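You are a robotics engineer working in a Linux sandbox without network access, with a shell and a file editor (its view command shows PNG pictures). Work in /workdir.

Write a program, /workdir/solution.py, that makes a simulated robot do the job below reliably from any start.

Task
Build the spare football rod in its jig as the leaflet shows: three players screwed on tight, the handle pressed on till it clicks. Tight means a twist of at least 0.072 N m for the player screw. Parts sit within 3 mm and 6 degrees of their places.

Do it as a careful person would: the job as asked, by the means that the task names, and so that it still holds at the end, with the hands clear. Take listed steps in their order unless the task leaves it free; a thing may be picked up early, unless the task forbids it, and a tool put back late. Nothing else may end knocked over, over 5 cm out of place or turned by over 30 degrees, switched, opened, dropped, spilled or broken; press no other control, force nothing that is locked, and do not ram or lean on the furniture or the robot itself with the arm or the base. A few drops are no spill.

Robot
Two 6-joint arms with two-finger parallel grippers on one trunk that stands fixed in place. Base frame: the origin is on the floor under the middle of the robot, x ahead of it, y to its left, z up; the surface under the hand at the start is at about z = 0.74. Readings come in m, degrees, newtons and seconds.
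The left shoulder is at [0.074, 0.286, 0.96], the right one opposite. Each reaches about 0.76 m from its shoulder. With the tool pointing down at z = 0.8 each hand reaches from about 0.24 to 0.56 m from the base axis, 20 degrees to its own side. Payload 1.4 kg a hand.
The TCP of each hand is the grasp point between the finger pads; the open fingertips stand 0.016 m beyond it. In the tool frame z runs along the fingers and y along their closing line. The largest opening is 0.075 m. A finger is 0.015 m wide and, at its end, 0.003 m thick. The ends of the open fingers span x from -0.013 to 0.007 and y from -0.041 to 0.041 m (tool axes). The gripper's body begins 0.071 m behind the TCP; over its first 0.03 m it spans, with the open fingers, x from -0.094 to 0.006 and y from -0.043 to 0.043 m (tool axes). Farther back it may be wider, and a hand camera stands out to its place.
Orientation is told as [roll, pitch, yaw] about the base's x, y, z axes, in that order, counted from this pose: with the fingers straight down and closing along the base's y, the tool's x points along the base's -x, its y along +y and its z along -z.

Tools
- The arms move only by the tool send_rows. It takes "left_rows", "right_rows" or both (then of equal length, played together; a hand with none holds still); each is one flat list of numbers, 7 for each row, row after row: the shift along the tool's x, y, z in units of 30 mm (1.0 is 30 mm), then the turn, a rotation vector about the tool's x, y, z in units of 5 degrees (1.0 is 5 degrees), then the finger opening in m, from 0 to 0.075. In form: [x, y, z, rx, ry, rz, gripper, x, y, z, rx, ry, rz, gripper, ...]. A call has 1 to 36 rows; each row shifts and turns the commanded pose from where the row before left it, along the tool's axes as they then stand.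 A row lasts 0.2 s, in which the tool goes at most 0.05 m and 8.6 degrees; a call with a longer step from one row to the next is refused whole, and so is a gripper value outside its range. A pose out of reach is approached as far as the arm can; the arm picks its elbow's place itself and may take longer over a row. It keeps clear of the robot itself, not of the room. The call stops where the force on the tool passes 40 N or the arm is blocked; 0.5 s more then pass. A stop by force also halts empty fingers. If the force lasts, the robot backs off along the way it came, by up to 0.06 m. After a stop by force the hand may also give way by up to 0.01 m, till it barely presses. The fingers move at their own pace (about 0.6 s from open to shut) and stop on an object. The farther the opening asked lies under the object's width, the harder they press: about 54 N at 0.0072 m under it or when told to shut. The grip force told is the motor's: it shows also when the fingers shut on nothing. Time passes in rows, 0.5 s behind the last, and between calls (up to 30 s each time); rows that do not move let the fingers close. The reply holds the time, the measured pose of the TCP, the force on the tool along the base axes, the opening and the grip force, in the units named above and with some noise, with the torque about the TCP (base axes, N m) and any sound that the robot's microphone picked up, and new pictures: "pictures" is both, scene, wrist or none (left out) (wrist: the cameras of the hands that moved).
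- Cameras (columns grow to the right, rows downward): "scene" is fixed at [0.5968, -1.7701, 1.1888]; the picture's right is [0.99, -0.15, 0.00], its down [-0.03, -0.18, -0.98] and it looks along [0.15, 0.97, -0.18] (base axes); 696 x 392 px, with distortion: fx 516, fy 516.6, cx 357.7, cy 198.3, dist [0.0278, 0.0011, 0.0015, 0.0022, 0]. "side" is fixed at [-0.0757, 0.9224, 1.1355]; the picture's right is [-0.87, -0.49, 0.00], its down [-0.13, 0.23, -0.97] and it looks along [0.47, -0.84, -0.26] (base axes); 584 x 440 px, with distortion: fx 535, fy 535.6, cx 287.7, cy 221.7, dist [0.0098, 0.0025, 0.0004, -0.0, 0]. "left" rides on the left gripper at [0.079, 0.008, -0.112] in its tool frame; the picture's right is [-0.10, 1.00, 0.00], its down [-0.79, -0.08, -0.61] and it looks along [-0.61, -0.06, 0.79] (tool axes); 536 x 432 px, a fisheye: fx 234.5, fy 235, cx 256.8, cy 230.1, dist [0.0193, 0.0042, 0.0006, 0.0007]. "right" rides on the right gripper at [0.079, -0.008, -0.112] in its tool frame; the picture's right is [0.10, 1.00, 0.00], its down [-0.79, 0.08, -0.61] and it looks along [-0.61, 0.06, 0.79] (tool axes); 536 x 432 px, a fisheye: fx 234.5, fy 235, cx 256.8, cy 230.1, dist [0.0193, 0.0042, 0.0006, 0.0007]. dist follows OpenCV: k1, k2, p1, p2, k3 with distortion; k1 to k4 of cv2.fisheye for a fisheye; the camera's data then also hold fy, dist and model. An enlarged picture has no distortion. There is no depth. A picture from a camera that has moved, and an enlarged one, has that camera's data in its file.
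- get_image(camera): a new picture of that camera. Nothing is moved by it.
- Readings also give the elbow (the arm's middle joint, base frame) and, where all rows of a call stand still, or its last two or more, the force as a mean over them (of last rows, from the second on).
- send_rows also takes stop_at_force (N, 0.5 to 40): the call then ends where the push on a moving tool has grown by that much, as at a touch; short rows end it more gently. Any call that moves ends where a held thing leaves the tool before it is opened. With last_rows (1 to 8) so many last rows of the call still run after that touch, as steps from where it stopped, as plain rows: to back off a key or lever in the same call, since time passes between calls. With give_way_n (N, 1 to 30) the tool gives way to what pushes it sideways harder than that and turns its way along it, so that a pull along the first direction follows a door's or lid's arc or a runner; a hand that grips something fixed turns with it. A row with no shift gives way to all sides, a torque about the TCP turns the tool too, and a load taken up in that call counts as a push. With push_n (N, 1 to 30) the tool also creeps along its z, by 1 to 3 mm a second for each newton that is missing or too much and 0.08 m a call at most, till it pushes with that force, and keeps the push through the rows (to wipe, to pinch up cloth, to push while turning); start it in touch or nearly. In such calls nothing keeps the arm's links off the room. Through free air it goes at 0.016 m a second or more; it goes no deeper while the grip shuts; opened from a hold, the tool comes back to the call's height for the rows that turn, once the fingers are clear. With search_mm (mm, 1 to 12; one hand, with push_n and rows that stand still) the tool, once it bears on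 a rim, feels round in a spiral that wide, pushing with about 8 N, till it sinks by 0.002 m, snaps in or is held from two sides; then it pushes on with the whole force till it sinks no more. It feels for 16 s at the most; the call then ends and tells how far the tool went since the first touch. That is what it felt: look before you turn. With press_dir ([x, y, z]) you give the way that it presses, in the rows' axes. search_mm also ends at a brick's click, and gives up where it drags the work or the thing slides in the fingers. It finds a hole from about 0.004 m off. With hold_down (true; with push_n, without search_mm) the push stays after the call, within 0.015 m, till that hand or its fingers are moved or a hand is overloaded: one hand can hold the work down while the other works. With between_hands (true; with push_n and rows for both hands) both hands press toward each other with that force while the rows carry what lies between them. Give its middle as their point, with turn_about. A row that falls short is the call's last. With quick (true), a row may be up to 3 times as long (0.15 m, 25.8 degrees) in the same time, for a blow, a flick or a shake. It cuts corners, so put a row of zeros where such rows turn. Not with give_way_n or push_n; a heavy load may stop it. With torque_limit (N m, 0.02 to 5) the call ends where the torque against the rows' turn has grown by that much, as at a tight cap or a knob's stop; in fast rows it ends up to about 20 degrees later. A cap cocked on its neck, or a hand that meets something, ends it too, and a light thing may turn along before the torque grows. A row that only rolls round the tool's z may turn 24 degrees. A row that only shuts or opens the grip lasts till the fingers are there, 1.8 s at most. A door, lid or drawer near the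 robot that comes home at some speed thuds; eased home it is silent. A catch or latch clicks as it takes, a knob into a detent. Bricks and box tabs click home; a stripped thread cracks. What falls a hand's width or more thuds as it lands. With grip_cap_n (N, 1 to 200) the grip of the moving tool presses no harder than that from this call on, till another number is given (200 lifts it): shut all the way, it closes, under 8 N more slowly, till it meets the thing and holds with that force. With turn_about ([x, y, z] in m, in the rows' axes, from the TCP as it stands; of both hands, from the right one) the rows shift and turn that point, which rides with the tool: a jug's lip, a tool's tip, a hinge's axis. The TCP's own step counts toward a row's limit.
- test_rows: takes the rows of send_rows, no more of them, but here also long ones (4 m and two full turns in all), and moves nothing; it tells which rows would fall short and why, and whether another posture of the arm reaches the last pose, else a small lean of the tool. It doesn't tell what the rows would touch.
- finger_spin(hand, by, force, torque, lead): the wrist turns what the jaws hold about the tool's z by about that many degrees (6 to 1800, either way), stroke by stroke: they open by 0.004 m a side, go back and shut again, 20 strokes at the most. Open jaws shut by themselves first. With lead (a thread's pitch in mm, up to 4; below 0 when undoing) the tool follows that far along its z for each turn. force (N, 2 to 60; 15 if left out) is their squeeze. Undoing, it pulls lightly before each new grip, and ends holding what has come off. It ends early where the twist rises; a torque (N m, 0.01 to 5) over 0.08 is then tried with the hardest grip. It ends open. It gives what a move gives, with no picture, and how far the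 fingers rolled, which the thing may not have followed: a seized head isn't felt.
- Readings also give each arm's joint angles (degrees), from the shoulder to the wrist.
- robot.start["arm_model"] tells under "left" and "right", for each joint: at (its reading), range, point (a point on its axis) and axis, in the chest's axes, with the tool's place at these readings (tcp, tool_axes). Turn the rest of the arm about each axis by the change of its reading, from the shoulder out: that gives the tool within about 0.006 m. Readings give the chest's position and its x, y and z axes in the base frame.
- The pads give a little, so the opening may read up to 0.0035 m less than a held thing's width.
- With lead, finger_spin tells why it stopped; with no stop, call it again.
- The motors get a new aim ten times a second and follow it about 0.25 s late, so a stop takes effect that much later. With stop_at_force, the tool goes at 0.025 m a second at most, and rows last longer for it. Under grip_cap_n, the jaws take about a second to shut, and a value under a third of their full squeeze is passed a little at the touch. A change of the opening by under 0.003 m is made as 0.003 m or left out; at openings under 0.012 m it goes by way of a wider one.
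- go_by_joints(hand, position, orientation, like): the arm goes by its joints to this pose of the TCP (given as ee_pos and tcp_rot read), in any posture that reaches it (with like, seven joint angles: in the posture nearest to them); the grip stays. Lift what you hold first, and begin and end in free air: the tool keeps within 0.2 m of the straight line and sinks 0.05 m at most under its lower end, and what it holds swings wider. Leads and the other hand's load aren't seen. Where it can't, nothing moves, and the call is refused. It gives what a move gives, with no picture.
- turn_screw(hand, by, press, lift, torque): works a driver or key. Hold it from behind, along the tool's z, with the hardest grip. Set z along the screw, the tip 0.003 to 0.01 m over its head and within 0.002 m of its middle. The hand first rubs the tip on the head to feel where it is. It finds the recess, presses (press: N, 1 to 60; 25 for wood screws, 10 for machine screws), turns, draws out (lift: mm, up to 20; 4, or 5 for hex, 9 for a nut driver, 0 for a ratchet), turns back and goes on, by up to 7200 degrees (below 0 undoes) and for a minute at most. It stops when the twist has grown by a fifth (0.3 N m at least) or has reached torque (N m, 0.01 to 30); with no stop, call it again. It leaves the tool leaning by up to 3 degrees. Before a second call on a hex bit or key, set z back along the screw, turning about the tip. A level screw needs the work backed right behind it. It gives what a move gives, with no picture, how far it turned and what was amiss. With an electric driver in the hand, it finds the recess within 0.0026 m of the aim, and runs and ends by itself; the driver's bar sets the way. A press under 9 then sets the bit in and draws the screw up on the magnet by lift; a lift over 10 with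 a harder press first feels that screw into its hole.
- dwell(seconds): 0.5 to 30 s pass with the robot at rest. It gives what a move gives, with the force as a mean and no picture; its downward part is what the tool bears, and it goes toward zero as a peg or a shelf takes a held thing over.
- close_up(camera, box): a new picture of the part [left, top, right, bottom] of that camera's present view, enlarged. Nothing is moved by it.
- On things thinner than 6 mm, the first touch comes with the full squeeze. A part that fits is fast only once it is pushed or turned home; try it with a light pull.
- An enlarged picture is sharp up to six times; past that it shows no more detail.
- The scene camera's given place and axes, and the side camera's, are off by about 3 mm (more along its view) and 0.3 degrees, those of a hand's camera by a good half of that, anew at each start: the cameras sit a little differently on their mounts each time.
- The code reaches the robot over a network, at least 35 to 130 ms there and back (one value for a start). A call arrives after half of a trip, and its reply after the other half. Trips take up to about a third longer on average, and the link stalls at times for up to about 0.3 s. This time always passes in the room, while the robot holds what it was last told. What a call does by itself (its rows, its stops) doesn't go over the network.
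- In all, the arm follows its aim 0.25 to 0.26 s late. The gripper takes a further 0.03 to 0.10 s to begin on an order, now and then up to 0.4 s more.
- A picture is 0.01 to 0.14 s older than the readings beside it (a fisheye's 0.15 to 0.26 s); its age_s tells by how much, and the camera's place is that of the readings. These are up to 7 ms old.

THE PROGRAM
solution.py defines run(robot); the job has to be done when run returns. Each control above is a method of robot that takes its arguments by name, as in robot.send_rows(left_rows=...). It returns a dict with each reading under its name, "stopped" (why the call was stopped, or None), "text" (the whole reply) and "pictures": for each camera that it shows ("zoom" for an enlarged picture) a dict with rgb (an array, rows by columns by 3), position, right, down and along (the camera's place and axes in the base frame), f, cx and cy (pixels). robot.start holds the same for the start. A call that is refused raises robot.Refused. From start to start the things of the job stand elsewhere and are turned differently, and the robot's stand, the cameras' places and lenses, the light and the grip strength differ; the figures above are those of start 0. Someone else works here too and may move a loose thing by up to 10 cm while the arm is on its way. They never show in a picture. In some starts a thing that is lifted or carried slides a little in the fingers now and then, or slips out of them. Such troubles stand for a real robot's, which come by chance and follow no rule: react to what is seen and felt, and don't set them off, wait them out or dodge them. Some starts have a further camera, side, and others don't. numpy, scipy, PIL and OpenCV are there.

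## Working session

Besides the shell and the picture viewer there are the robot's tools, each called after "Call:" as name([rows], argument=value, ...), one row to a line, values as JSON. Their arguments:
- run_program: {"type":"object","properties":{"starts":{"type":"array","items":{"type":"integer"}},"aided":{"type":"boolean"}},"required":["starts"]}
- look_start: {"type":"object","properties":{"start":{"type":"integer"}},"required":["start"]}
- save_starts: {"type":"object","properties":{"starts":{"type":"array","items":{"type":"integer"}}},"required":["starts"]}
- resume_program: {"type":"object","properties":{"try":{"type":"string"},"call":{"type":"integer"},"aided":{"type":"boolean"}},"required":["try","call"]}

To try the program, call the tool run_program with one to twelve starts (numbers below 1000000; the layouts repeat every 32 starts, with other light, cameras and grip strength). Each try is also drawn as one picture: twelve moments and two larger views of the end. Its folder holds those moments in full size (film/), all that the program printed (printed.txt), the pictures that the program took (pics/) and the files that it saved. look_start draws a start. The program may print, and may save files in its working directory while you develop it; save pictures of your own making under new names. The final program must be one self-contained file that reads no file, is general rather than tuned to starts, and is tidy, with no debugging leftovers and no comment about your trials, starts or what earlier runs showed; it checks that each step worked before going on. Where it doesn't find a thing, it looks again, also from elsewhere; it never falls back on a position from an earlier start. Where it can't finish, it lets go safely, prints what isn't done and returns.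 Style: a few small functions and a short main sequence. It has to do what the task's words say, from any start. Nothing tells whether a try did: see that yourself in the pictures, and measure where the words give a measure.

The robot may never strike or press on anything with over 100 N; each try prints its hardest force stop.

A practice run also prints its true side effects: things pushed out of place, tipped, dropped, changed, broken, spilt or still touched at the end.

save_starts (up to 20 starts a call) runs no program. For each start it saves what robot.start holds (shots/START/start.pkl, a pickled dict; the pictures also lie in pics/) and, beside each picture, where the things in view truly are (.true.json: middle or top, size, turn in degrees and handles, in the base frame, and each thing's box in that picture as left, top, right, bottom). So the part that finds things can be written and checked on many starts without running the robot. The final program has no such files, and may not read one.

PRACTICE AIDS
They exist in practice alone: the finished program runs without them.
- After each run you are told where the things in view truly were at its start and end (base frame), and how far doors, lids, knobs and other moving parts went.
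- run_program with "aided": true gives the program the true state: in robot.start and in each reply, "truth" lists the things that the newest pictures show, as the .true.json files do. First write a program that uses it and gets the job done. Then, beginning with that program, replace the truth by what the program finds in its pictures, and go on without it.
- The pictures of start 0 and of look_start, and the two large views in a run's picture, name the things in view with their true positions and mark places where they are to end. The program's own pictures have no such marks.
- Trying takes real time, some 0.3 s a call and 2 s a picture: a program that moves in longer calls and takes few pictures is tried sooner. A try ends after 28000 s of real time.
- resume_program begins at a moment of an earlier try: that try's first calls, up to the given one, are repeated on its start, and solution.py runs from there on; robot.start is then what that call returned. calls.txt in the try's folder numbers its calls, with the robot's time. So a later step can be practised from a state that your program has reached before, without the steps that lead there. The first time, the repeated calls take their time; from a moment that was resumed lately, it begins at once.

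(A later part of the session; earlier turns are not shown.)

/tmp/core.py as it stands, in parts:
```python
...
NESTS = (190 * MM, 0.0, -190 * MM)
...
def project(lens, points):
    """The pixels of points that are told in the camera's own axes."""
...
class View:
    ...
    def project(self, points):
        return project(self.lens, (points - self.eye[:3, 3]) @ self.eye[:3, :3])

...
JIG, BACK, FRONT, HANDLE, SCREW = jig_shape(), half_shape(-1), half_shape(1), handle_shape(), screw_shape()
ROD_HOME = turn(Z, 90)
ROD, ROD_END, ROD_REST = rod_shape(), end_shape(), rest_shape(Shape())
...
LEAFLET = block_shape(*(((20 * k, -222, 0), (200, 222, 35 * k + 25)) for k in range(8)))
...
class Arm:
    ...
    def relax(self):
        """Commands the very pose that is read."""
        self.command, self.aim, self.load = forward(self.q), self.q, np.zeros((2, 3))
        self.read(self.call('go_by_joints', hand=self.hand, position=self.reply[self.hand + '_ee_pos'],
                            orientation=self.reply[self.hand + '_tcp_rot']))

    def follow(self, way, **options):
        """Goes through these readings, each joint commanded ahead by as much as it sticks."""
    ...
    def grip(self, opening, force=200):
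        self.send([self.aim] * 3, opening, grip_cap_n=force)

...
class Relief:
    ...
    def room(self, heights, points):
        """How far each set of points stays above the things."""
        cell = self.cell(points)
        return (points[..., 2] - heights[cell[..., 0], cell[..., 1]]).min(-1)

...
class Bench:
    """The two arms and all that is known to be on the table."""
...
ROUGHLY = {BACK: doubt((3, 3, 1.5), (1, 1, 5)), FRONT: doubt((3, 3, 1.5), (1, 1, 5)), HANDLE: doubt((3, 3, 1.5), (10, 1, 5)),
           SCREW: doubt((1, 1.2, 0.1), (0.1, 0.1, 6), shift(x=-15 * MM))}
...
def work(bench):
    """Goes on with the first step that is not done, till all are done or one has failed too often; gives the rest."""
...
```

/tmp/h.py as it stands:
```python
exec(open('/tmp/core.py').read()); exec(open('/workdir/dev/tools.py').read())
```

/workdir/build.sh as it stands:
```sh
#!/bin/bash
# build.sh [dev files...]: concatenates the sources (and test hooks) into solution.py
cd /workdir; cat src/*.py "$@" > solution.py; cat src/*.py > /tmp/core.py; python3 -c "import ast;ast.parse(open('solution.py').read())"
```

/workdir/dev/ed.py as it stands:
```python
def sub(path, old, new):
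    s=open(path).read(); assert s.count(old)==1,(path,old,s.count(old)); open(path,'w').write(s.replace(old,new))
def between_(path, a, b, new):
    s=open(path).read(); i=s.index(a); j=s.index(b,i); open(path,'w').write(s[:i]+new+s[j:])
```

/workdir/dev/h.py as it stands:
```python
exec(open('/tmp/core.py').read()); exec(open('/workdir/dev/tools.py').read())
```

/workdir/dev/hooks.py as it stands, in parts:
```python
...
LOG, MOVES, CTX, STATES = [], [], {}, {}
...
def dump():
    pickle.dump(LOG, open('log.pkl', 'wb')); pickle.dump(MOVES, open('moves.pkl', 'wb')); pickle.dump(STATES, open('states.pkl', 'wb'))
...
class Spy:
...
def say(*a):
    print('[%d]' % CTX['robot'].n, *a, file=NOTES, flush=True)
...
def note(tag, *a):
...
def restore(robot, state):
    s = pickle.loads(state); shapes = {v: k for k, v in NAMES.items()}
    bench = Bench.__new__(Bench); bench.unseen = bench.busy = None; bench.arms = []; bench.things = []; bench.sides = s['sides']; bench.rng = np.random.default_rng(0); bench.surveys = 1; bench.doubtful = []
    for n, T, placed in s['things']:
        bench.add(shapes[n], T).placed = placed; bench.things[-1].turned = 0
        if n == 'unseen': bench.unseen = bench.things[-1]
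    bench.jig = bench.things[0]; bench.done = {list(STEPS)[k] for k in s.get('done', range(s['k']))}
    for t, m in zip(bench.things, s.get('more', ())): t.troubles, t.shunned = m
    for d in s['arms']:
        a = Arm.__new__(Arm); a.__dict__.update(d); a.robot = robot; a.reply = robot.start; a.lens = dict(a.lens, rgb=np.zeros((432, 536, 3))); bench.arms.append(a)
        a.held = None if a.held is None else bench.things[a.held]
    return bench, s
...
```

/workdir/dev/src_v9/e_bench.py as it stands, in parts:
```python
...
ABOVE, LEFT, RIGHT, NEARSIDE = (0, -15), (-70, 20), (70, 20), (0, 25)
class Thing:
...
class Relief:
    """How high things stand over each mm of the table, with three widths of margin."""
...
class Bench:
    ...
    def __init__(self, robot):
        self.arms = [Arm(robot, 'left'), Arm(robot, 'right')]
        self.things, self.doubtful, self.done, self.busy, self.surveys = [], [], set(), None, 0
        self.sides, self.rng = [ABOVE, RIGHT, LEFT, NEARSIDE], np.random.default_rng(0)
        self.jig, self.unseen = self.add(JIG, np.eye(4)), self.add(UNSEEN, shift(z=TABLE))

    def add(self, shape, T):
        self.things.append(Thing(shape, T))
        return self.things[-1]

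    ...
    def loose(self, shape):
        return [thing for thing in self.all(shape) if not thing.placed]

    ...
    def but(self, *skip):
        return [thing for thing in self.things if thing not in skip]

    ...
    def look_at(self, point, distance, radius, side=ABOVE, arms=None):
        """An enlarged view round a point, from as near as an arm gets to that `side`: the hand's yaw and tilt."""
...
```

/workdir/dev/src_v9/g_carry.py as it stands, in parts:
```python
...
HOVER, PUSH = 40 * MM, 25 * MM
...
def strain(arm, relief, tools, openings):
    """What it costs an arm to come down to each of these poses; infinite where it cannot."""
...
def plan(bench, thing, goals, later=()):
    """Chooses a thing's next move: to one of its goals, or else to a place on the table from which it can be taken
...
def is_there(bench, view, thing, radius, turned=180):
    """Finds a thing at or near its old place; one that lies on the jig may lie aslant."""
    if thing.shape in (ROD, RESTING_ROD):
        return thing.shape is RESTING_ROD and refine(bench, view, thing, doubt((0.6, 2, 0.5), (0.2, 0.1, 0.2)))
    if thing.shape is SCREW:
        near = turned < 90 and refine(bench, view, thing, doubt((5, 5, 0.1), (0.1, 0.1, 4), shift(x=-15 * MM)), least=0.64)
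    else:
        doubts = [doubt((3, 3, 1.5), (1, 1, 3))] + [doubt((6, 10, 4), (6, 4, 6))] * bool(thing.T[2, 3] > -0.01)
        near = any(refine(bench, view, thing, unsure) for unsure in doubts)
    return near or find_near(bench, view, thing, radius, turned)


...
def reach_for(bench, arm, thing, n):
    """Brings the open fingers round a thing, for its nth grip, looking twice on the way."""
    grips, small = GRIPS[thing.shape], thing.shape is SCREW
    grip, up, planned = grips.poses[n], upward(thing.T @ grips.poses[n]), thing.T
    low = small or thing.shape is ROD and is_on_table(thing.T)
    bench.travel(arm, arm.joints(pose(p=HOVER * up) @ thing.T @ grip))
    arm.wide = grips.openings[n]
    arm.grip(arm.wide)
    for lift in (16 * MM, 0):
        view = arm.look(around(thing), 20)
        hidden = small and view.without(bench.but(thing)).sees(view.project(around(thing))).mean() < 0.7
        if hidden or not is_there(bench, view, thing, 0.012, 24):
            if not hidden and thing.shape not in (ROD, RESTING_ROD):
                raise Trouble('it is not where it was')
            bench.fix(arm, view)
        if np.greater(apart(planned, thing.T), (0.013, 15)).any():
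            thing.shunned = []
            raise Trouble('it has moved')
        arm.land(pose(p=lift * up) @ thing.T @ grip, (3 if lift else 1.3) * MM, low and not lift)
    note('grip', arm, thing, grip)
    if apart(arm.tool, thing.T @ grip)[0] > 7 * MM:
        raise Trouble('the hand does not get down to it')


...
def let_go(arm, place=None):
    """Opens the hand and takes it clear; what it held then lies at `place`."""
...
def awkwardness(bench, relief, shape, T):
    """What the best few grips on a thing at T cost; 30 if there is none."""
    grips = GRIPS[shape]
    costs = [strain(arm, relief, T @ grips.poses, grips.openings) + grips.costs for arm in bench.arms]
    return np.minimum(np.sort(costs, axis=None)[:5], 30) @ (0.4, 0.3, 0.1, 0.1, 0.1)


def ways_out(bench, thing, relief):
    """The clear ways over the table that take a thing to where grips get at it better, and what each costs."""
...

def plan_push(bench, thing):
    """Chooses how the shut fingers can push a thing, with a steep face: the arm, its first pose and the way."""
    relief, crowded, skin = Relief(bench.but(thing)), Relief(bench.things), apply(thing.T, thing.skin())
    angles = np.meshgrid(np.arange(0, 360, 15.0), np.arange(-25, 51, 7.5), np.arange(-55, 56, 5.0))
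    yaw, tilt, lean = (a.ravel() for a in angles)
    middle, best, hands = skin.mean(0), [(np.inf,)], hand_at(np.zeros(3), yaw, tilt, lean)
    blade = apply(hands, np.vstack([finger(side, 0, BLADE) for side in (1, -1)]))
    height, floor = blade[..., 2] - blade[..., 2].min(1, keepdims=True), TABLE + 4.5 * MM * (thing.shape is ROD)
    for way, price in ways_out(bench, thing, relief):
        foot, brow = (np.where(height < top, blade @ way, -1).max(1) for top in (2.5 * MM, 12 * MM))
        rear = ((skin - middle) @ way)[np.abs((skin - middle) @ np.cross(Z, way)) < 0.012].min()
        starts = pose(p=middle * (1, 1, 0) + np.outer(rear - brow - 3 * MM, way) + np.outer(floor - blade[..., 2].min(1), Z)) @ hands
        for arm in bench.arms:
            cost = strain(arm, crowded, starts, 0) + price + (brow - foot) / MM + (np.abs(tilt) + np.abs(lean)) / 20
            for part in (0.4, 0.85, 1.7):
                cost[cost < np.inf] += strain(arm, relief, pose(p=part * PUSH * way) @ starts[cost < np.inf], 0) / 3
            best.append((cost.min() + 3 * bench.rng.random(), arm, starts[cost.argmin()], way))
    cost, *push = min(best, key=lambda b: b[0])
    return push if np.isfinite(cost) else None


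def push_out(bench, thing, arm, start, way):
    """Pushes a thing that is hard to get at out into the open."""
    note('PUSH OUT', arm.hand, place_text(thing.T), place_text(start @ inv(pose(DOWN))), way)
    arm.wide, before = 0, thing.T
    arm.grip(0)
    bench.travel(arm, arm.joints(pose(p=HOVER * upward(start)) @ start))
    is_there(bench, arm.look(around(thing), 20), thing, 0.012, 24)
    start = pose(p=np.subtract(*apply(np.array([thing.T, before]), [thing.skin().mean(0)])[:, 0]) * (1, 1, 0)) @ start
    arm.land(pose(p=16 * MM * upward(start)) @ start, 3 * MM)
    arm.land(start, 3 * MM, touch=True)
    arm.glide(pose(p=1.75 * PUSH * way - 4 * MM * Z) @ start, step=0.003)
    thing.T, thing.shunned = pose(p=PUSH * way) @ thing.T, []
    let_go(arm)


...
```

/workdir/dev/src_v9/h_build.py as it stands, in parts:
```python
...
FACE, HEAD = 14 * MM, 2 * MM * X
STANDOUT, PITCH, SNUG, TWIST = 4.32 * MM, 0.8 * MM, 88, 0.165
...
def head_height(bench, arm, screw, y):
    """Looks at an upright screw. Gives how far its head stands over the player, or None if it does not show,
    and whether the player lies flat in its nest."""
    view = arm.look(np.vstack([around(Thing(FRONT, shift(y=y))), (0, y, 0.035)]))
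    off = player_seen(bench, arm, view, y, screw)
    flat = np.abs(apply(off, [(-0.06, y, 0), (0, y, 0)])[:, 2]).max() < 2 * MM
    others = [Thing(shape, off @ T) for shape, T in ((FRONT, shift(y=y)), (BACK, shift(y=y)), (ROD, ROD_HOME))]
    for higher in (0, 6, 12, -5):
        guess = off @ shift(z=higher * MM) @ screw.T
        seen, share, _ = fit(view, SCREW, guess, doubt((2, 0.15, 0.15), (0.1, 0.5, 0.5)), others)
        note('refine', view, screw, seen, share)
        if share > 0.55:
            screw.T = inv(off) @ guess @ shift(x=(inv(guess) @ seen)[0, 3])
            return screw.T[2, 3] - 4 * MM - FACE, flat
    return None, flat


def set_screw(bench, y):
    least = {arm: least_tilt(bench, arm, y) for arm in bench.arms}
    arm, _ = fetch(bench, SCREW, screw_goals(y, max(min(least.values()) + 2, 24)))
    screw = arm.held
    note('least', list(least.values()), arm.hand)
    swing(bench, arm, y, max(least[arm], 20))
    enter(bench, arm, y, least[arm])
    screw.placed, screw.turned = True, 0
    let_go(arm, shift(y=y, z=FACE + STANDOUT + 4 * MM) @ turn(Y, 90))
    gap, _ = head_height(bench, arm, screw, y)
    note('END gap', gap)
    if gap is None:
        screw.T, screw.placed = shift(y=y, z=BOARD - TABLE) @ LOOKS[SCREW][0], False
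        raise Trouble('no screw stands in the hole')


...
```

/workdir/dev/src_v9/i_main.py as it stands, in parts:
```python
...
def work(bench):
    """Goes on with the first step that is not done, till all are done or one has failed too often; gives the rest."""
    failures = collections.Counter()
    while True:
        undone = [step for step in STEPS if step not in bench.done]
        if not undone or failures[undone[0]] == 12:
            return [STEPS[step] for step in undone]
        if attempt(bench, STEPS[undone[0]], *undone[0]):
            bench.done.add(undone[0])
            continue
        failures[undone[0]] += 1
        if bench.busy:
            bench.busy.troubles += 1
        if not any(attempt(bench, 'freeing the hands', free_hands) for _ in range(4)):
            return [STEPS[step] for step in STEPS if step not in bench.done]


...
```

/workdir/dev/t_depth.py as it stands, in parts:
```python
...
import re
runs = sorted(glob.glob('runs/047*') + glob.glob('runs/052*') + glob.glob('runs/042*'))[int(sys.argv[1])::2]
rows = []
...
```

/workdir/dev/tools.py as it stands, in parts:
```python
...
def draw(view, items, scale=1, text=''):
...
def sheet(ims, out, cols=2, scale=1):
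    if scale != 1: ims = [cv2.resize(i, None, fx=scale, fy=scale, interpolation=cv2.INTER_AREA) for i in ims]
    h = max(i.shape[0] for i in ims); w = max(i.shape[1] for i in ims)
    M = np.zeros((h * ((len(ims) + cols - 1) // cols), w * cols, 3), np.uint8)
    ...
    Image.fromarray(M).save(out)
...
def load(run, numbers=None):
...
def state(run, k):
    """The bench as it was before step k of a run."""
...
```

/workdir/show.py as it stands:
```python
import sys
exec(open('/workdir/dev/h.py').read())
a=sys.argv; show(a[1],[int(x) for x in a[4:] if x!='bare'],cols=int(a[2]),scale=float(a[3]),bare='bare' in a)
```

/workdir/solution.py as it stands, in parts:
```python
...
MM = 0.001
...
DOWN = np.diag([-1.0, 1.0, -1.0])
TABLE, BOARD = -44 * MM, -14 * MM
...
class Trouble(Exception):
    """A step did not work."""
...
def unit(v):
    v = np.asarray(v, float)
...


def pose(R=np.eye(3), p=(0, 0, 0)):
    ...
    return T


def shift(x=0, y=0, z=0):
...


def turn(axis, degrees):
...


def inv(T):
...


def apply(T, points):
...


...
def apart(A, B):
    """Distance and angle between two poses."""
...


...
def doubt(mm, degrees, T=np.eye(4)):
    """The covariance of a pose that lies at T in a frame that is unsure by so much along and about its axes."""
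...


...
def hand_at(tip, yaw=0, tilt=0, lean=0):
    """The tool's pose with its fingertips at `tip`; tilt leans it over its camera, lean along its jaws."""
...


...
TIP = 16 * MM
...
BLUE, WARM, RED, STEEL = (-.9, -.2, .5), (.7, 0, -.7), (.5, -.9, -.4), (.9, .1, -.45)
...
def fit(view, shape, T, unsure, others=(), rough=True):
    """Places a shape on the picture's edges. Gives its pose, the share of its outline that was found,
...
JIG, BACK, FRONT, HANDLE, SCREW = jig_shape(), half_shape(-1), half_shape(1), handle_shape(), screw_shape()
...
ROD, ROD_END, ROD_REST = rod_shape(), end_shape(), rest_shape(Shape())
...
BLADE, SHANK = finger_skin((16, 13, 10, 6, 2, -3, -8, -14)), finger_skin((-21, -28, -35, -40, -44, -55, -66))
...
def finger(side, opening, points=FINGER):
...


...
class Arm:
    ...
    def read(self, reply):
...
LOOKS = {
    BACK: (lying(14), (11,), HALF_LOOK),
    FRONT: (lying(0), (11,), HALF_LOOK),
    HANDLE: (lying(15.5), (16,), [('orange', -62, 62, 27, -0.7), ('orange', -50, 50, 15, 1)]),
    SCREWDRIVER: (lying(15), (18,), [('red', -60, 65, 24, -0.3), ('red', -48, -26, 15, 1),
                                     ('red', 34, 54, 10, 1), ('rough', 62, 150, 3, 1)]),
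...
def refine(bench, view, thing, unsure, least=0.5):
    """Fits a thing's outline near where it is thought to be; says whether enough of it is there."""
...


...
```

```bash
cd /workdir; python3 - <<'E'
exec(open('/workdir/dev/ed.py').read())
g='src/g_carry.py'; h='src/h_build.py'
between_(g, 'def plan_push(', 'def push_out(', '''def set_ons(thing, way, hands):
    """Where shut fingers that are turned like `hands` can set on to move a thing, what that costs, and whether they bear on it:
    behind it with a steep face, or, on a screw that has given trouble, flat on its shank."""
    skin, blade = apply(thing.T, thing.skin()), apply(hands, np.vstack([finger(side, 0, BLADE) for side in (1, -1)]))
    middle, lowest, aslant = skin.mean(0), blade[..., 2].min(1), np.degrees(np.arccos(-hands[:, 2, 2]))
    height, floor = blade[..., 2] - lowest[:, None], BOARD if skin[:, 2].min() > BOARD - 4 * MM else TABLE + 4.5 * MM * (thing.shape is ROD)
    foot, brow = (np.where(height < top, blade @ way, -1).max(1) for top in (2.5 * MM, 12 * MM))
    rear = ((skin - middle) @ way)[np.abs((skin - middle) @ np.cross(Z, way)) < 0.012].min()
    yield middle * (1, 1, 0) + np.outer(rear - brow - 3 * MM, way) + np.outer(floor - lowest, Z), (brow - foot) / MM + aslant / 17, False
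    if thing.shape is SCREW and thing.troubles:
        weight = np.exp(-height / MM)[..., None]
        for x in (14, 23):
            yield apply(thing.T, x * MM * X) - MM * way - (weight * blade).sum(1) / weight.sum(1), 25 + aslant / 4, True


def plan_push(bench, thing):
    """Chooses how the shut fingers can push or drag a thing: the arm, its first pose and the way."""
    relief, crowded, best = Relief(bench.but(thing)), Relief(bench.things), [(np.inf,)]
    angles = np.meshgrid(np.arange(0, 360, 15.0), np.arange(-22.5, 53, 7.5), np.arange(-55, 56, 5.0))
    hands = hand_at(np.zeros(3), *(a.ravel() for a in angles))
    for (way, price), arm in itertools.product(ways_out(bench, thing, relief), bench.arms):
        for tips, toll, bears in set_ons(thing, way, hands):
            starts = pose(p=tips) @ hands
            cost = strain(arm, relief if bears else crowded, starts, 0) + price + toll
            for part in (0.4, 0.85, 1.7):
                cost[cost < np.inf] += strain(arm, relief, pose(p=part * PUSH * way) @ starts[cost < np.inf], 0) / 3
            best.append((cost.min() + 3 * bench.rng.random(), arm, starts[cost.argmin()], way))
    cost, *push = min(best, key=lambda b: b[0])
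    return push if np.isfinite(cost) else None


''')
sub(g, 'np.arange(-22.5, 53, 7.5)', 'np.arange(-25, 51, 7.5)')
sub(g, '''        near = turned < 90 and refine(bench, view, thing, doubt((5, 5, 0.1), (0.1, 0.1, 4), shift(x=-15 * MM)), least=0.64)
''', '''        height = 0.1 if unit(view.eye[:3, 3] - thing.T[:3, 3])[2] > 0.55 else 3
        near = turned < 90 and refine(bench, view, thing, doubt((5, 5, height), (0.1, 0.1, 4), shift(x=-15 * MM)), least=0.64)
''')
sub(g, '''    """Finds a thing at or near its old place; one that lies on the jig may lie aslant."""''',
 '''    """Finds a thing at or near its old place. One that lies on the jig may lie aslant, and a screw that is seen
    at a flat angle is ranged by its size."""''')
sub(g, "(0.013, 15)).any()", "(0.013 + 0.004 * thing.troubles, 15)).any()")
sub(h, '''    for higher in (0, 6, 12, -5):
        guess = off @ shift(z=higher * MM) @ screw.T
        seen, share, _ = fit(view, SCREW, guess, doubt((2, 0.15, 0.15), (0.1, 0.5, 0.5)), others)
''', '''    for higher, aside in itertools.product((0, 6, 12, -5), (0.15, 0.6)):
        guess = off @ shift(z=higher * MM) @ screw.T
        seen, share, _ = fit(view, SCREW, guess, doubt((2, aside, aside), (0.1, 0.5, 0.5)), others)
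''')
sub(h, '''def set_screw(bench, y):
''', '''def standing(y):
    return shift(y=y, z=FACE + STANDOUT + 4 * MM) @ turn(Y, 90)


def is_filled(bench, y):
    """Looks from a few sides whether a screw stands in a player's hole after all; it is then the one that was lost there."""
    screw = Thing(SCREW, standing(y))
    for side in (ABOVE, RIGHT, LEFT):
        view = bench.look_at(screw.T[:3, 3], 0.18, 0.06, side)
        _, colour, seen = view.plan((-8 * MM, y - 9 * MM), (13 * MM, y + 9 * MM), FACE, MM / 2)
        steel = (colour @ STEEL - np.median(colour @ STEEL) > 45) & seen
        note('steel', steel.sum() / 4, seen.mean())
        if steel.mean() < 0.03 and seen.mean() > 0.9:
            return False
        if head_height(bench, next(arm for arm in bench.arms if not arm.parked), screw, y)[0] is not None:
            lost = [other for other in bench.loose(SCREW) if apart(other.T, screw.T)[0] < 0.05]
            bench.things, screw.placed = bench.but(*lost[:1]) + [screw], True
            return True
    return False


def set_screw(bench, y):
    if bench.failures[set_screw, y] and is_filled(bench, y):
        return
''')
sub(h, "    let_go(arm, shift(y=y, z=FACE + STANDOUT + 4 * MM) @ turn(Y, 90))\n", "    let_go(arm, standing(y))\n")
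sub(h, "raise Trouble('no screw stands in the hole')", "raise Trouble('no screw shows in the hole')")
m='src/i_main.py'
sub(m, "    failures = collections.Counter()\n", "")
sub(m, "failures[undone[0]] == 12", "bench.failures[undone[0]] == 20")
sub(m, "        failures[undone[0]] += 1", "        bench.failures[undone[0]] += 1")
sub('src/e_bench.py', "        self.sides, self.rng = [ABOVE, RIGHT, LEFT, NEARSIDE], np.random.default_rng(0)\n", "        self.sides, self.rng, self.failures = [ABOVE, RIGHT, LEFT, NEARSIDE], np.random.default_rng(0), collections.Counter()\n")
for f in ('dev/hooks.py','dev/tools.py'): sub(f, "bench.doubtful = []", "bench.doubtful = []; bench.failures = collections.Counter()")
E
./build.sh; cp dev/final_v9.py solution.py; cat > dev/t_147.py <<'E'
exec(open('/workdir/dev/h.py').read())
import time as _t
b = state('039_start19', 12)
b.things = [t for t in b.things if t.shape is not SCREW or t.placed]
for x,y,h,z in ((-17,-242,180,0),(-17,-244,175,0),(-17,-240,180,0),(-45,-241,0,0),(15,-241,0,0),(-98,-100,90,0),(56,100,90,0),(-12,80,90,30),(12,-100,90,30),(-40,22,0,30))[int(sys.argv[1])::2]:
    s = b.add(SCREW, shift(x*MM, y*MM, z*MM) @ turn(Z, h) @ shift(x=15*MM) @ LOOKS[SCREW][0]); s.troubles = 1
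    rl = Relief(b.but(s)); t0 = _t.time(); push = plan_push(b, s)
    text = 'NO PUSH'
    if push:
        a, start, way = push
        text = '%s %s tip %s way %.0f' % (a.hand, Rotation.from_matrix((start @ inv(pose(DOWN)))[:3, :3]).as_euler('yxz', degrees=True).round(), (apply(start, TIP * Z) / MM).round(), np.degrees(np.arctan2(way[1], way[0])))
    print(x,y,h,z,'awk %.0f' % awkwardness(b, rl, SCREW, s.T), text, '%.0fs' % (_t.time() - t0), flush=True)
    b.things.remove(s)
E
(python3 dev/t_147.py 0 & python3 dev/t_147.py 1; wait)
```

```text
-17 -242 180 0 awk 30 right [-12.  15. -45.] tip [ -36. -243.  -40.] way -158 4s
-17 -244 175 0 awk 30 right [ -5.  10. -60.] tip [ -37. -243.  -41.] way -163 4s
-17 -240 180 0 awk 30 right [-28.   5.  -0.] tip [ -25. -239.  -38.] way -135 3s
-45 -241 0 0 awk 30 right [-12.  15. -45.] tip [ -27. -242.  -39.] way -158 3s
15 -241 0 0 awk 30 right [-13.  10. -15.] tip [  41. -240.  -40.] way -67 3s
56 100 90 0 awk 30 NO PUSH 4s
-98 -100 90 0 awk 30 right [ -5. -25.  90.] tip [-98. -59. -42.] way -90 7s
12 -100 90 30 awk 30 NO PUSH 4s
-12 80 90 30 awk 30 left [ 2. -5. 90.] tip [-11. 103. -11.] way -112 4s
-40 22 0 30 awk 30 left [-5. -5. 60.] tip [-25.  22. -10.] way 90 3s
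```

```bash
cd /workdir; cat > dev/t_scan.py <<'E'
exec(open('/tmp/core_scan.py').read()); exec(open('/workdir/dev/tools.py').read())
rng = np.random.default_rng(int(sys.argv[1]))
for k in range(70):
    run = rng.choice(['039_start19', '047_start22', '047_start25', '047_start28', '052_start96', '052_start105'])
    b = state(run, 12); b.things = [t for t in b.things if t.shape is not SCREW or t.placed]
    rl = Relief(b.things)
    while True:
        x, y, h = rng.uniform(-120, 110), rng.uniform(-280, 240), rng.uniform(0, 360)
        on = -92 < x < 50 and y > -235
        T = shift(x*MM, y*MM, 30*MM*on) @ turn(Z, h) @ LOOKS[SCREW][0]
        if rl.room(rl.tight, apply(T, Thing(SCREW, T).skin()) + 2 * MM * Z) > 0: break
    s = b.add(SCREW, T); s.troubles = 1; awk = awkwardness(b, rl, SCREW, s.T); text = ''
    if awk > 19:
        push = plan_push(b, s); text = 'NO PUSH'
        if push:
            a, start, way = push
            text = '%s %s tip %s way %.0f' % (a.hand, Rotation.from_matrix((start @ inv(pose(DOWN)))[:3, :3]).as_euler('yxz', degrees=True).round(), (apply(start, TIP * Z) / MM).round(), np.degrees(np.arctan2(way[1], way[0])))
    print(run, '%4.0f %4.0f %4.0f' % (x, y, h), 'board' if on else 'table', 'awk %.0f' % awk, text, flush=True)
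E
cp /tmp/core.py /tmp/core_scan.py; (nohup python3 dev/t_scan.py 1 > /tmp/scan1.txt 2>&1 &); 
cat > dev/mkfresh.py <<'E'
import sys, pickle, base64, zlib
import numpy as np
s = pickle.load(open(f'/workdir/shots/{sys.argv[1]}/start.pkl', 'rb'))
keep = {k: v for k, v in s.items() if k.endswith(('_ee_pos', '_tcp_rot', '_grip_width'))}
keep['pictures'] = {h: {k: v for k, v in s['pictures'][h].items() if k != 'rgb'} for h in ('left', 'right')}
open('/workdir/dev/state.py', 'w').write('''
import base64
FIRST = pickle.loads(base64.b64decode(%r))
def run(robot):
    robot = CTX['robot'] = Spy(robot)
    try:
        now = robot.start
        for h in FIRST['pictures']: FIRST['pictures'][h]['rgb'] = np.zeros((432, 536, 3), np.uint8)
        robot.start = FIRST
        bench = Bench(robot)
        for arm in bench.arms:
            first = arm.q
            arm.read(robot.dwell(seconds=0.5)); arm.relax(); arm.grip(0.075)
            arm.follow(np.linspace(arm.q, first, 30)[1:])
        for y in NESTS:
            for shape in (BACK, FRONT):
                bench.add(shape, shift(y=y)).placed = True; bench.done.add((place_half, shape, y))
        bench.add(ROD, ROD_HOME).placed = True; bench.done |= {(clear_way,), (lay_rod,)}
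        for y in %s:
            bench.add(SCREW, standing(y)).placed = True; bench.done.add((set_screw, y))
        bench.add(ROD_REST, shift(0.133, 0.08, -0.02) @ turn(Z, 87)); bench.add(LEAFLET, shift(0.227, -0.004, -0.044) @ turn(Z, 1))
        CTX['until'] = 13
        print(work(bench))
    except SystemExit:
        pass
    except Exception:
        say(traceback.format_exc()); print(traceback.format_exc()[-600:])
    finally:
        dump()
''' % (base64.b64encode(pickle.dumps(keep)), sys.argv[2]))
E
python3 dev/mkfresh.py 147 "(0.19, -0.19)"; ./build.sh dev/hooks.py dev/state.py; python3 -c "
import ast;ast.parse(open('solution.py').read())"; grep -n "ROD_REST\|rest" runs/039_start19/notes.txt | head -5; grep -E "rrod|leaflet" runs/039_start19/notes.txt | head -4; cat shots/147/pics/000_scene.true.json | head -c 2500
```

```text
[100]    rrod (129.5 79.5 -22.0 | 0.0 0.0 87.0)
[100]    leaflet (227.0 -4.0 -44.0 | 0.0 0.0 1.0)
[222] v60 refine rrod 0.80 (134.0 81.2 -22.8 | 0.0 -0.1 87.2) moved [ 2.  -4.4 -0.8  0.  -0.1  0.2]
[222] PLAN 1.3 left rrod (134.0 81.2 -22.8 | 0.0 -0.1 87.2) grip (-36.0 2.7 7.5 | 20.0 0.0 180.0) 0.024 to (0.0 -6.0 0.0 | 0.0 0.0 90.0) True
{"time_s": 0.0, "things": [{"name": "drilled steel rod", "centre": [0.627, 0.241, 0.762], "size": [0.016, 0.016, 0.6], "yaw": 87.0, "tilt": 90, "foot_top_z": [0.754, 0.77], "box": [351, 145, 433, 224]}, {"name": "player back half", "centre": [0.311, 0.501, 0.749], "size": [0.03, 0.112, 0.018], "yaw": 2.0, "tilt": 0, "foot_top_z": [0.74, 0.758], "box": [249, 159, 264, 174]}, {"name": "player front half", "centre": [0.368, 0.015, 0.747], "size": [0.03, 0.112, 0.014], "yaw": 171.0, "tilt": 0, "foot_top_z": [0.74, 0.754], "box": [312, 220, 328, 245]}, {"name": "player back half", "centre": [0.343, 0.384, 0.749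], "size": [0.03, 0.112, 0.018], "yaw": -74.0, "tilt": 0, "foot_top_z": [0.74, 0.758], "box": [255, 171, 293, 184]}, {"name": "player front half", "centre": [0.343, -0.104, 0.747], "size": [0.03, 0.112, 0.014], "yaw": -127.0, "tilt": 0, "foot_top_z": [0.74, 0.754], "box": [297, 250, 350, 265]}, {"name": "player back half", "centre": [0.353, 0.226, 0.749], "size": [0.03, 0.112, 0.018], "yaw": -8.0, "tilt": 0, "foot_top_z": [0.74, 0.758], "box": [284, 188, 298, 207]}, {"name": "player front half", "centre": [0.444, -0.313, 0.747], "size": [0.03, 0.112, 0.014], "yaw": 178.0, "tilt": 0, "foot_top_z": [0.74, 0.754], "box": [394, 283, 429, 322]}, {"name": "player screw", "centre": [0.457, -0.06, 0.743], "size": [0.009, 0.009, 0.031], "yaw": 137.0, "tilt": 85, "foot_top_z": [0.736, 0.75]}, {"name": "player screw", "centre": [0.313, 0.039, 0.743], "size": [0.009, 0.009, 0.031], "yaw": 141.0, "tilt": 85, "foot_top_z": [0.736, 0.75], "box": [288, 227, 300, 235]}, {"name": "player screw", "centre": [0.732, -0.091, 0.743], "size": [0.009, 0.009, 0.031], "yaw": 159.0, "tilt": 85, "foot_top_z": [0.736, 0.75], "box": [479, 224, 488, 231]}, {"name": "rod handle", "centre": [0.552, -0.167, 0.756], "size": [0.031, 0.031, 0.1], "yaw": -91.0, "tilt": 90, "foot_top_z": [0.74, 0.771], "box": [412, 233, 438, 257]}, {"name": "screw block", "centre": [0.435, -0.14, 0.75], "size": [0.1, 0.04, 0.02], "yaw": -90.0, "tilt": 0, "foot_top_z": [0.74, 0.76], "box": [354, 239, 390, 274]}, {"name": "electric cross screwdriver", "centre": [0.55, -0.291, 0.899], "size": [0.042, 0.042, 0.134], "yaw": 0.0, "tilt": 0, "foot_top_z": [0.832, 0.966], "box": [448, 171, 483, 245]}, {"name": "way bar (green end pushed in: it drives in; red: o", "centre": [0.55, -0.295, 0.848], "moves": "slides", "axis": [0.0, -1.0,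 -0.01], "now": 0.005, "shut_open": [-0.005, 0.005], "box": [464, 236, 473, 245]}, {"na
```

Call:
resume_program(try="056_start147", call=837, aided=true)

```text
start 147: the program ran to its end; ended at 3089 s after 914 calls; force stops 0; side effects: none; picture: runs/058_start147/film.png
truly, at the start (base frame, m): drilled steel rod middle [0.627, 0.241, 0.762], turned 87.0 degrees; player back half middle [0.311, 0.501, 0.749], turned 2.0 degrees; player front half middle [0.368, 0.015, 0.747], turned 171.0 degrees; player back half middle [0.343, 0.384, 0.749], turned -74.0 degrees; player front half middle [0.343, -0.104, 0.747], turned -127.0 degrees; player back half middle [0.353, 0.226, 0.749], turned -8.0 degrees; player front half middle [0.444, -0.313, 0.747], turned 178.0 degrees; player screw middle [0.457, -0.06, 0.743], turned 137.0 degrees; player screw middle [0.313, 0.039, 0.743], turned 141.0 degrees; player screw middle [0.732, -0.091, 0.743], turned 159.0 degrees; rod handle middle [0.552, -0.167, 0.756], turned -91.0 degrees; screw block middle [0.435, -0.14, 0.75], turned -90.0 degrees; electric cross screwdriver middle [0.55, -0.291, 0.899], turned 0.0 degrees; way bar (green end pushed in: it drives in; red: o middle [0.55, -0.295, 0.848], slid to 0.005 (shut -0.005, open 0.005); electric cross screwdriver shaft middle [0.55, -0.29, 0.795], turned to -0.0 degrees (shut 0.0, open 360.0); tool block middle [0.55, -0.29, 0.775], turned 0.0 degrees
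truly, at the end (base frame, m): drilled steel rod middle [0.495, 0.16, 0.784], turned 0.0 degrees; player back half middle [0.475, 0.191, 0.779], turned -90.0 degrees; player front half middle [0.474, 0.381, 0.791], turned -90.0 degrees; player back half middle [0.474, 0.381, 0.779], turned -90.0 degrees; player front half middle [0.476, 0.001, 0.791], turned -89.0 degrees; player back half middle [0.475, 0.001, 0.779], turned -90.0 degrees; player front half middle [0.475, 0.19, 0.791], turned -90.0 degrees; player screw middle [0.432, -0.046, 0.743], turned 49.0 degrees; player screw middle [0.495, 0.001, 0.791], turned 109.0 degrees; rod handle middle [0.552, -0.167, 0.756], turned -91.0 degrees; screw block middle [0.435, -0.14, 0.75], turned -90.0 degrees; electric cross screwdriver middle [0.55, -0.291, 0.899], turned 0.0 degrees; way bar (green end pushed in: it drives in; red: o middle [0.55, -0.295, 0.848], slid to 0.005 (shut -0.005, open 0.005); electric cross screwdriver shaft middle [0.55, -0.29, 0.795], turned to -0.0 degrees (shut 0.0, open 360.0); tool block middle [0.55, -0.29, 0.775], turned 0.0 degrees; cross screwdriver middle [0.498, 0.594, 0.755], turned -2.0 degrees
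truly, parts that move: way bar (green end pushed in: it drives in; red: o slides from -5 (shut) to 5 (open) mm: 5 at the start, 5 to 5 on the way, 5 at the end; electric cross screwdriver shaft turns from 0 (shut) to 360 (open) degrees: -0 at the start, -0 to -0 on the way, -0 at the end
setting the middle screw: no hand gets at it
setting the middle screw: no hand gets at it
setting the middle screw: no hand gets at it
setting the middle screw: no hand gets at it
setting the middle screw: no hand gets at it
setting the middle screw: no hand gets at it
setting the middle screw: no hand gets at it
setting the middle screw: no hand gets at it
setting the middle screw: no hand gets at it
setting the middle screw: no hand gets at it
setting the middle screw: no hand gets at it
setting the middle screw: no hand gets at it
setting the middle screw: no hand gets at it
setting the middle screw: no hand gets at it
setting the middle screw: no hand gets at it
setting the middle screw: no hand gets at it
setting the middle screw: no hand gets at it
setting the middle screw: no hand gets at it
setting the middle screw: no hand gets at it
setting the middle screw: no hand gets at it
['setting the middle screw', 'tightening the left screw', 'tightening the right screw', 'tightening the middle screw', 'the handle']
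```

```bash
cd /workdir; cp dev/final_v9.py solution.py; grep -E "TROUBLE|STOPPED|STEP|PLAN|PUSH|END|steel|near screw|   " runs/058_start147/notes.txt | cut -c1-190 | head -60; echo; cat /tmp/scan1.txt | grep -v "awk [0-9] \|awk 1[0-9] "; wc -l /tmp/scan1.txt
```

```text
[10] STEP 0 finding the jig clock 1300.1 1310.1
[12] v1 fix jig 0.59 (-3.1 -13.6 -4.2 | -0.2 1.9 -3.3) moved [ 11.2   8.  -15.9  -0.4   4.4   0.7]
[27] v6 fix jig 0.94 (-0.0 0.1 1.6 | -0.2 0.2 -0.1) moved [-0.   0.1  1.6 -0.2  0.2 -0.1]
[39] v10 fix jig 0.90 (1.7 0.1 -0.7 | 0.0 0.2 0.2) moved [ 1.7  0.1 -0.7  0.   0.2  0.2]
[42] v11 fix jig 0.93 (0.1 2.8 -0.3 | 0.1 0.0 0.0) moved [ 0.1  2.8 -0.3  0.1  0.   0. ]
[46] STEP 1 finding the parts clock 1343.9 1366.2
[67] v20 fix jig 0.91 (0.5 -0.0 0.5 | -0.0 -0.0 -0.1) moved [ 0.5 -0.   0.5 -0.  -0.  -0.1]
[75] v22 fix jig 0.97 (-1.5 0.7 -1.0 | 0.2 0.4 0.1) moved [-1.5  0.7 -1.   0.2  0.4  0.1]
[90] v27 fix jig 1.00 (-2.2 1.7 -5.0 | 0.9 0.3 -0.1) moved [-2.2  1.7 -5.   0.9  0.3 -0.1]
[96] v28 near screw 0.79 (-15.5 -242.0 -39.2 | 0.0 4.4 180.0) moved [ 0.5 -0.   0.  -0.3 -0.   4. ]
[96] STEP 12 setting the middle screw clock 1455.5 1464.4
[99] v29 fix jig 1.00 (-1.0 0.5 0.4 | 0.0 -0.2 0.3) moved [-1.   0.5  0.4  0.  -0.2  0.3]
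[99] v29 near screw 0.93 (-15.4 -241.9 -39.2 | 0.0 4.4 178.3) moved [-0.8 -2.8 -0.   0.1  0.   4. ]
[99] v29 refine screw 0.62 (-16.4 -242.7 -39.3 | -0.1 4.4 177.3) moved [ 1.   0.8  0.   0.   0.  -1. ]
[99] v29 refine sblock 1.00 (-60.0 -330.2 -24.1 | -0.0 -0.1 0.2) moved [ 1.5  1.3  0.4  0.  -0.   0.1]
[99] TROUBLE setting the middle screw no hand gets at it
[100] STEP 112 setting the middle screw clock 1455.5 1471.2
[106] v30 fix jig 0.85 (0.4 -1.7 0.6 | -1.0 0.1 -0.1) moved [ 0.4 -1.7  0.6 -1.   0.1 -0.1]
[106] steel 3.25 1.0
[111] v31 near screw 0.92 (-15.4 -241.2 -39.2 | 0.0 4.3 -178.7) moved [-0.9 -1.5 -0.  -0.2 -0.   4. ]
[111] v31 refine screw 0.81 (-16.5 -242.6 -39.3 | -0.3 4.4 177.3) moved [ 1.2  1.4  0.   0.   0.  -4. ]
[111] v31 refine sblock 1.00 (-60.3 -330.1 -24.1 | -0.0 -0.1 0.1) moved [-0.3  0.  -0.   0.  -0.  -0.1]
[111] PUSH OUT right (-16.5 -242.6 -39.3 | -0.3 4.4 177.3) (-40.7 -243.4 -25.1 | 15.3 -12.1 -48.3) [-0.94 -0.34  0.  ]
[115] v32 refine screw 0.83 (-24.5 -239.5 -39.9 | -0.4 4.3 176.7) moved [ 8.1 -2.8 -0.   0.   0.  -0.6]
[127] v33 near screw 0.73 (-57.3 -237.4 -39.2 | 0.0 4.4 -23.3) moved [  9.8 -10.    1.4 -12.   -0.5 159.5]
[127] v33 refine screw 0.42 (-54.9 -237.6 -39.4 | 0.1 4.3 -22.4) moved [ 2.2  0.7  0.  -0.  -0.   0.9]
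[127] v33 refine sblock 1.00 (-61.9 -329.5 -24.1 | 0.0 -0.1 0.1) moved [-1.6  0.6  0.1  0.   0.  -0. ]
[127] PUSH OUT right (-57.3 -237.4 -39.2 | 0.0 4.4 -23.3) (-20.4 -252.8 -27.9 | -6.8 -42.3 79.6) [-1.    0.01  0.  ]
[131] v34 refine screw 0.28 (-53.7 -237.6 -42.4 | 0.9 4.2 -11.5) moved [ 3.5  1.2 -3.   0.  -0.  11.8]
[131] v34 near screw 0.62 (-53.4 -238.4 -39.2 | 0.0 4.3 -7.3) moved [ 4.   0.6  0.3 -1.2  0.  16. ]
[131] v34 refine screw 0.58 (-54.0 -239.8 -39.1 | 0.0 4.3 -6.8) moved [-0.4 -1.4  0.   0.  -0.   0.5]
[144] v35 near screw 0.50 (-46.6 -241.6 -39.2 | 0.0 4.3 165.2) moved [ 32.3   1.7   2.4 -13.    0.1 171.5]
[147] v36 near screw 0.66 (-45.3 -241.6 -39.2 | 0.0 4.3 169.2) moved [ 33.5   1.9   2.5 -13.3   0.1 175.5]
[147] v36 refine sblock 1.00 (-60.1 -330.0 -23.5 | 0.0 -0.0 0.1) moved [ 1.8 -0.5  0.6  0.   0.1  0.1]
[147] TROUBLE setting the middle screw no hand gets at it
[148] STEP 212 setting the middle screw clock 1494.3 1569.0
[153] steel 3.5 1.0
[158] v38 near screw 0.49 (-46.7 -241.9 -39.2 | 0.0 4.3 163.9) moved [-1.8  1.4  0.1  0.4  0.   4. ]
[161] v39 fix jig 0.96 (-1.5 1.5 -0.0 | 0.1 0.2 0.3) moved [-1.5  1.5 -0.   0.1  0.2  0.3]
[161] v39 near screw 0.76 (-45.3 -240.9 -39.2 | 0.0 4.3 171.9) moved [-2.8 -0.  -0.  -0.2 -0.  12. ]
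[161] v39 refine screw 0.63 (-48.4 -242.0 -39.4 | -1.3 4.1 154.0) moved [  2.9   1.5   0.   -0.    0.  -17.8]
[161] TROUBLE setting the middle screw no hand gets at it
[162] STEP 312 setting the middle screw clock 1590.2 1605.9
[167] steel 4.0 1.0
[181] v44 fix jig 0.95 (-0.0 0.9 -0.2 | 0.1 0.1 -0.1) moved [-0.   0.9 -0.2  0.1  0.1 -0.1]
[207] v52 fix jig 0.93 (-1.6 1.6 -4.0 | 0.4 0.5 -0.2) moved [-1.6  1.6 -4.   0.4  0.5 -0.2]
[218] v55 near screw 0.37 (-46.9 -243.1 -39.2 | 0.0 4.3 160.0) moved [1.9 0.7 0.1 0.  0.  0. ]
[223] v56 near screw 0.00 (219.9 509.8 -39.2 | 0.0 4.3 -36.0) moved [  34.3   27.9    2.6   13.7   -0.  -179.5]
[228] v57 near screw 0.00 (-233.6 -235.4 -39.2 | 0.0 4.3 -76.0) moved [ 13.5  16.5   1.  -13.7  -0.  179.5]
[231] v58 near screw 0.02 (64.6 -427.9 -39.2 | 0.0 4.3 -8.0) moved [  6.9 -15.7   0.5 -12.1  -0.  159.5]
[234] v59 near screw 0.23 (-49.6 -241.1 -39.2 | 0.0 4.3 172.0) moved [  2.4   1.3   0.2   6.4   0.  -83.8]
[239] v60 fix jig 0.97 (1.8 -1.0 -0.8 | 0.0 0.1 0.2) moved [ 1.8 -1.  -0.8  0.   0.1  0.2]
[239] v60 near screw 0.18 (-86.9 75.9 -9.2 | 0.0 4.3 104.0) moved [ -51.7 -114.1   -3.9   -7.9    0.   103.7]
[239] v60 near screw 0.01 (104.5 122.0 -39.2 | 0.0 4.4 -180.0) moved [ 141.4  -68.   -19.3   13.7   -0.  -179.5]
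[242] v61 near screw 0.36 (43.9 -52.4 -9.2 | 0.0 4.3 -76.0) moved [ 78.6 -52.4   6.    5.8   0.  -75.8]
[242] v61 near screw 0.03 (104.2 -35.1 -39.2 | 0.0 4.3 168.0) moved [141.  -35.1 -19.4 -12.7   0.  167.5]
[245] v62 near screw 0.31 (-85.4 -137.1 -9.2 | 0.0 4.3 104.0) moved [-50.2  52.9  -3.8  -7.9   0.  103.7]
[245] v62 near screw 0.11 (48.6 -286.1 -39.2 | 0.0 4.4 -112.0) moved [  85.7  -96.1  -23.6    8.5   -0.  -111.7]
[252] v63 fix jig 1.00 (-1.7 1.1 -1.3 | -0.2 0.0 0.3) moved [-1.7  1.1 -1.3 -0.2  0.   0.3]
[252] v63 near screw 0.48 (-46.9 -241.9 -39.2 | 0.0 4.3 162.1) moved [-1.3 -0.7  0.1  0.7  0.1  8.1]

052_start96   61 -127  277 table awk 30 right [-20.  -5.  90.] tip [  61. -129.  -39.] way -61
047_start28  103 -132  269 table awk 29 left [ -5. -35.  60.] tip [ 104. -107.  -42.] way -91
047_start25   75   35  290 table awk 20 left [-28. -15.   0.] tip [ 73.  10. -41.] way 88
047_start25  101    1  279 table awk 23 left [-42.  20. -90.] tip [ 93. -29. -39.] way 76
039_start19   21 -262   67 table awk 30 right [-12.   5.  -0.] tip [  27. -254.  -40.] way -45
047_start28   63   69  304 table awk 30 left [ -5. -15.  90.] tip [ 68.  63. -41.] way 57
047_start28  -98   32   94 table awk 30 left [  2.  55. -90.] tip [-97.   7. -41.] way 94
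047_start22  -99  221  271 table awk 30 left [-20.  20. -75.] tip [-98. 193. -41.] way 91
047_start25   81  -62   30 table awk 29 right [-28. -30. 105.] tip [ 87. -53. -38.] way -83
052_start105   23 -219   41 board awk 27 right [ -5.   0. -30.] tip [  23. -220.  -10.] way -49
052_start105   22 -263  291 table awk 20 right [ -5.   5. -15.] tip [  25. -271.  -41.] way 21
047_start25  102  -42  301 table awk 30 left [-13. -40.  30.] tip [105. -42. -39.] way 99
70 /tmp/scan1.txt
```

```bash
cd /workdir; python3 show.py 058_start147 4 0.55 31 32 33 34 35 36 39 63 bare
```

```text
(no output)
```

View /tmp/a.png

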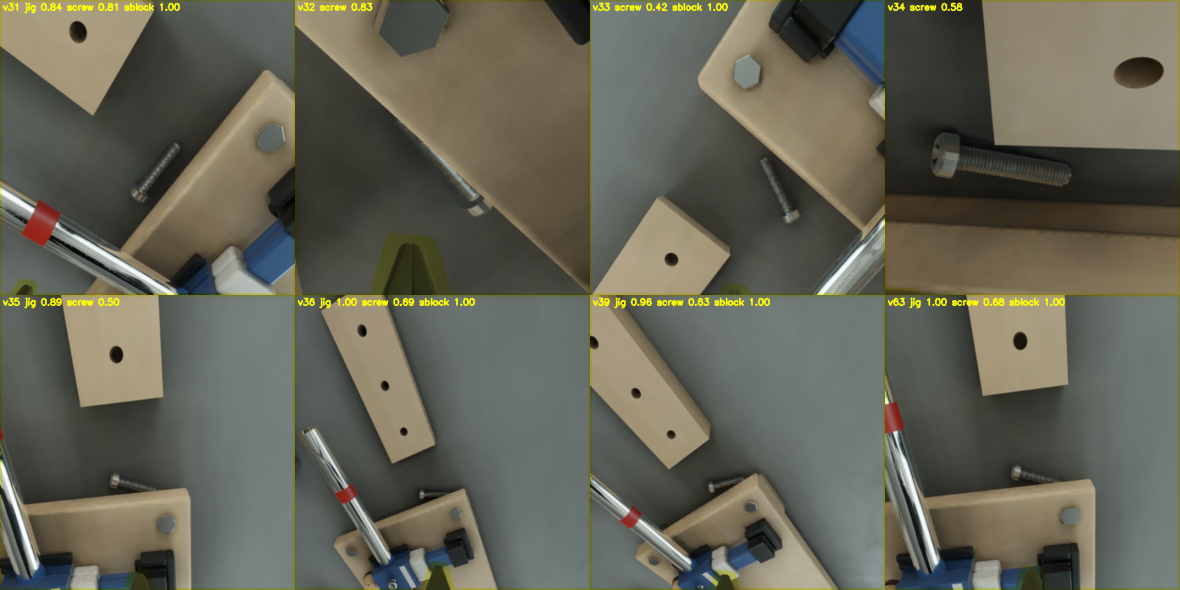

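```bash
cd /workdir; cat > dev/t_flip.py <<'E'
exec(open('/workdir/dev/h.py').read())
import re
runs = sorted(glob.glob('runs/047*') + glob.glob('runs/052*') + glob.glob('runs/058*'))[int(sys.argv[1])::2]
rows, ims = [], []
for run in runs:
    vs = sorted({int(m[1]) for m in re.finditer(r' v(\d+) near screw (0\.[4-9])', open(run + '/notes.txt').read())})
    if '058' in run: vs = vs[:14]
    log = load(run[5:], vs)
    for n in vs:
        r = log[n]; item = [i for i in r['items'] if i[0] == 'near' and i[5] >= 0.4 and i[1] == 'screw'][0]; view = r['view']; view.eye = item[2]; T = item[4]
        others = [Thing(JIG, np.eye(4))]
        F = T @ inv(LOOKS[SCREW][0]) @ turn(Z, 180) @ LOOKS[SCREW][0]
        a, b = (fit(view, SCREW, P, ROUGHLY[SCREW], others) for P in (T, F))
        rows.append((a[1], b[1], item[5]))
        if b[1] > a[1] - 0.03:
            c = view.project(apply(T, 15 * MM * X)).astype(int); im = draw(view, [(SCREW, b[0], others)], 1)
            im = cv2.resize(cv2.getRectSubPix(im, (150, 150), tuple(map(float, c))), (240, 240)); cv2.putText(im, '%s v%d %.2f %.2f' % (run[5:8] + run[14:], n, a[1], b[1]), (2, 14), 0, 0.45, (255, 255, 0)); ims.append(im)
pickle.dump((rows, ims), open('/tmp/flip%s.pkl' % sys.argv[1], 'wb'))
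E
(python3 dev/t_flip.py 0 & python3 dev/t_flip.py 1; wait) 2>&1; python3 - <<'E'
exec(open('/workdir/dev/h.py').read())
d=[pickle.load(open('/tmp/flip%d.pkl'%k,'rb')) for k in (0,1)]
r=np.array(d[0][0]+d[1][0]); ims=d[0][1]+d[1][1]
print(len(r), len(ims), np.percentile(r[:,1]-r[:,0],[5,25,50,75,90,95,99]))
sheet(ims[:20],'/tmp/a.png',5)
E
```

```text
Traceback (most recent call last):
  File "/workdir/dev/t_flip.py", line 10, in <module>
    r = log[n]; item = [i for i in r['items'] if i[0] == 'near' and i[5] >= 0.4 and i[1] == 'screw'][0]; view = r['view']; view.eye = item[2]; T = item[4]
                       ~~~~~~~~~~~~~~~~~~~~~~~~~~~~~~~~~~~~~~~~~~~~~~~~~~~~~~~~~~~~~~~~~~~~~~~~~~~~~^^^
IndexError: list index out of rangeTraceback (most recent call last):
  File "<stdin>", line 2, in <module>
FileNotFoundError: [Errno 2] No such file or directory: '/tmp/flip0.pkl'
```

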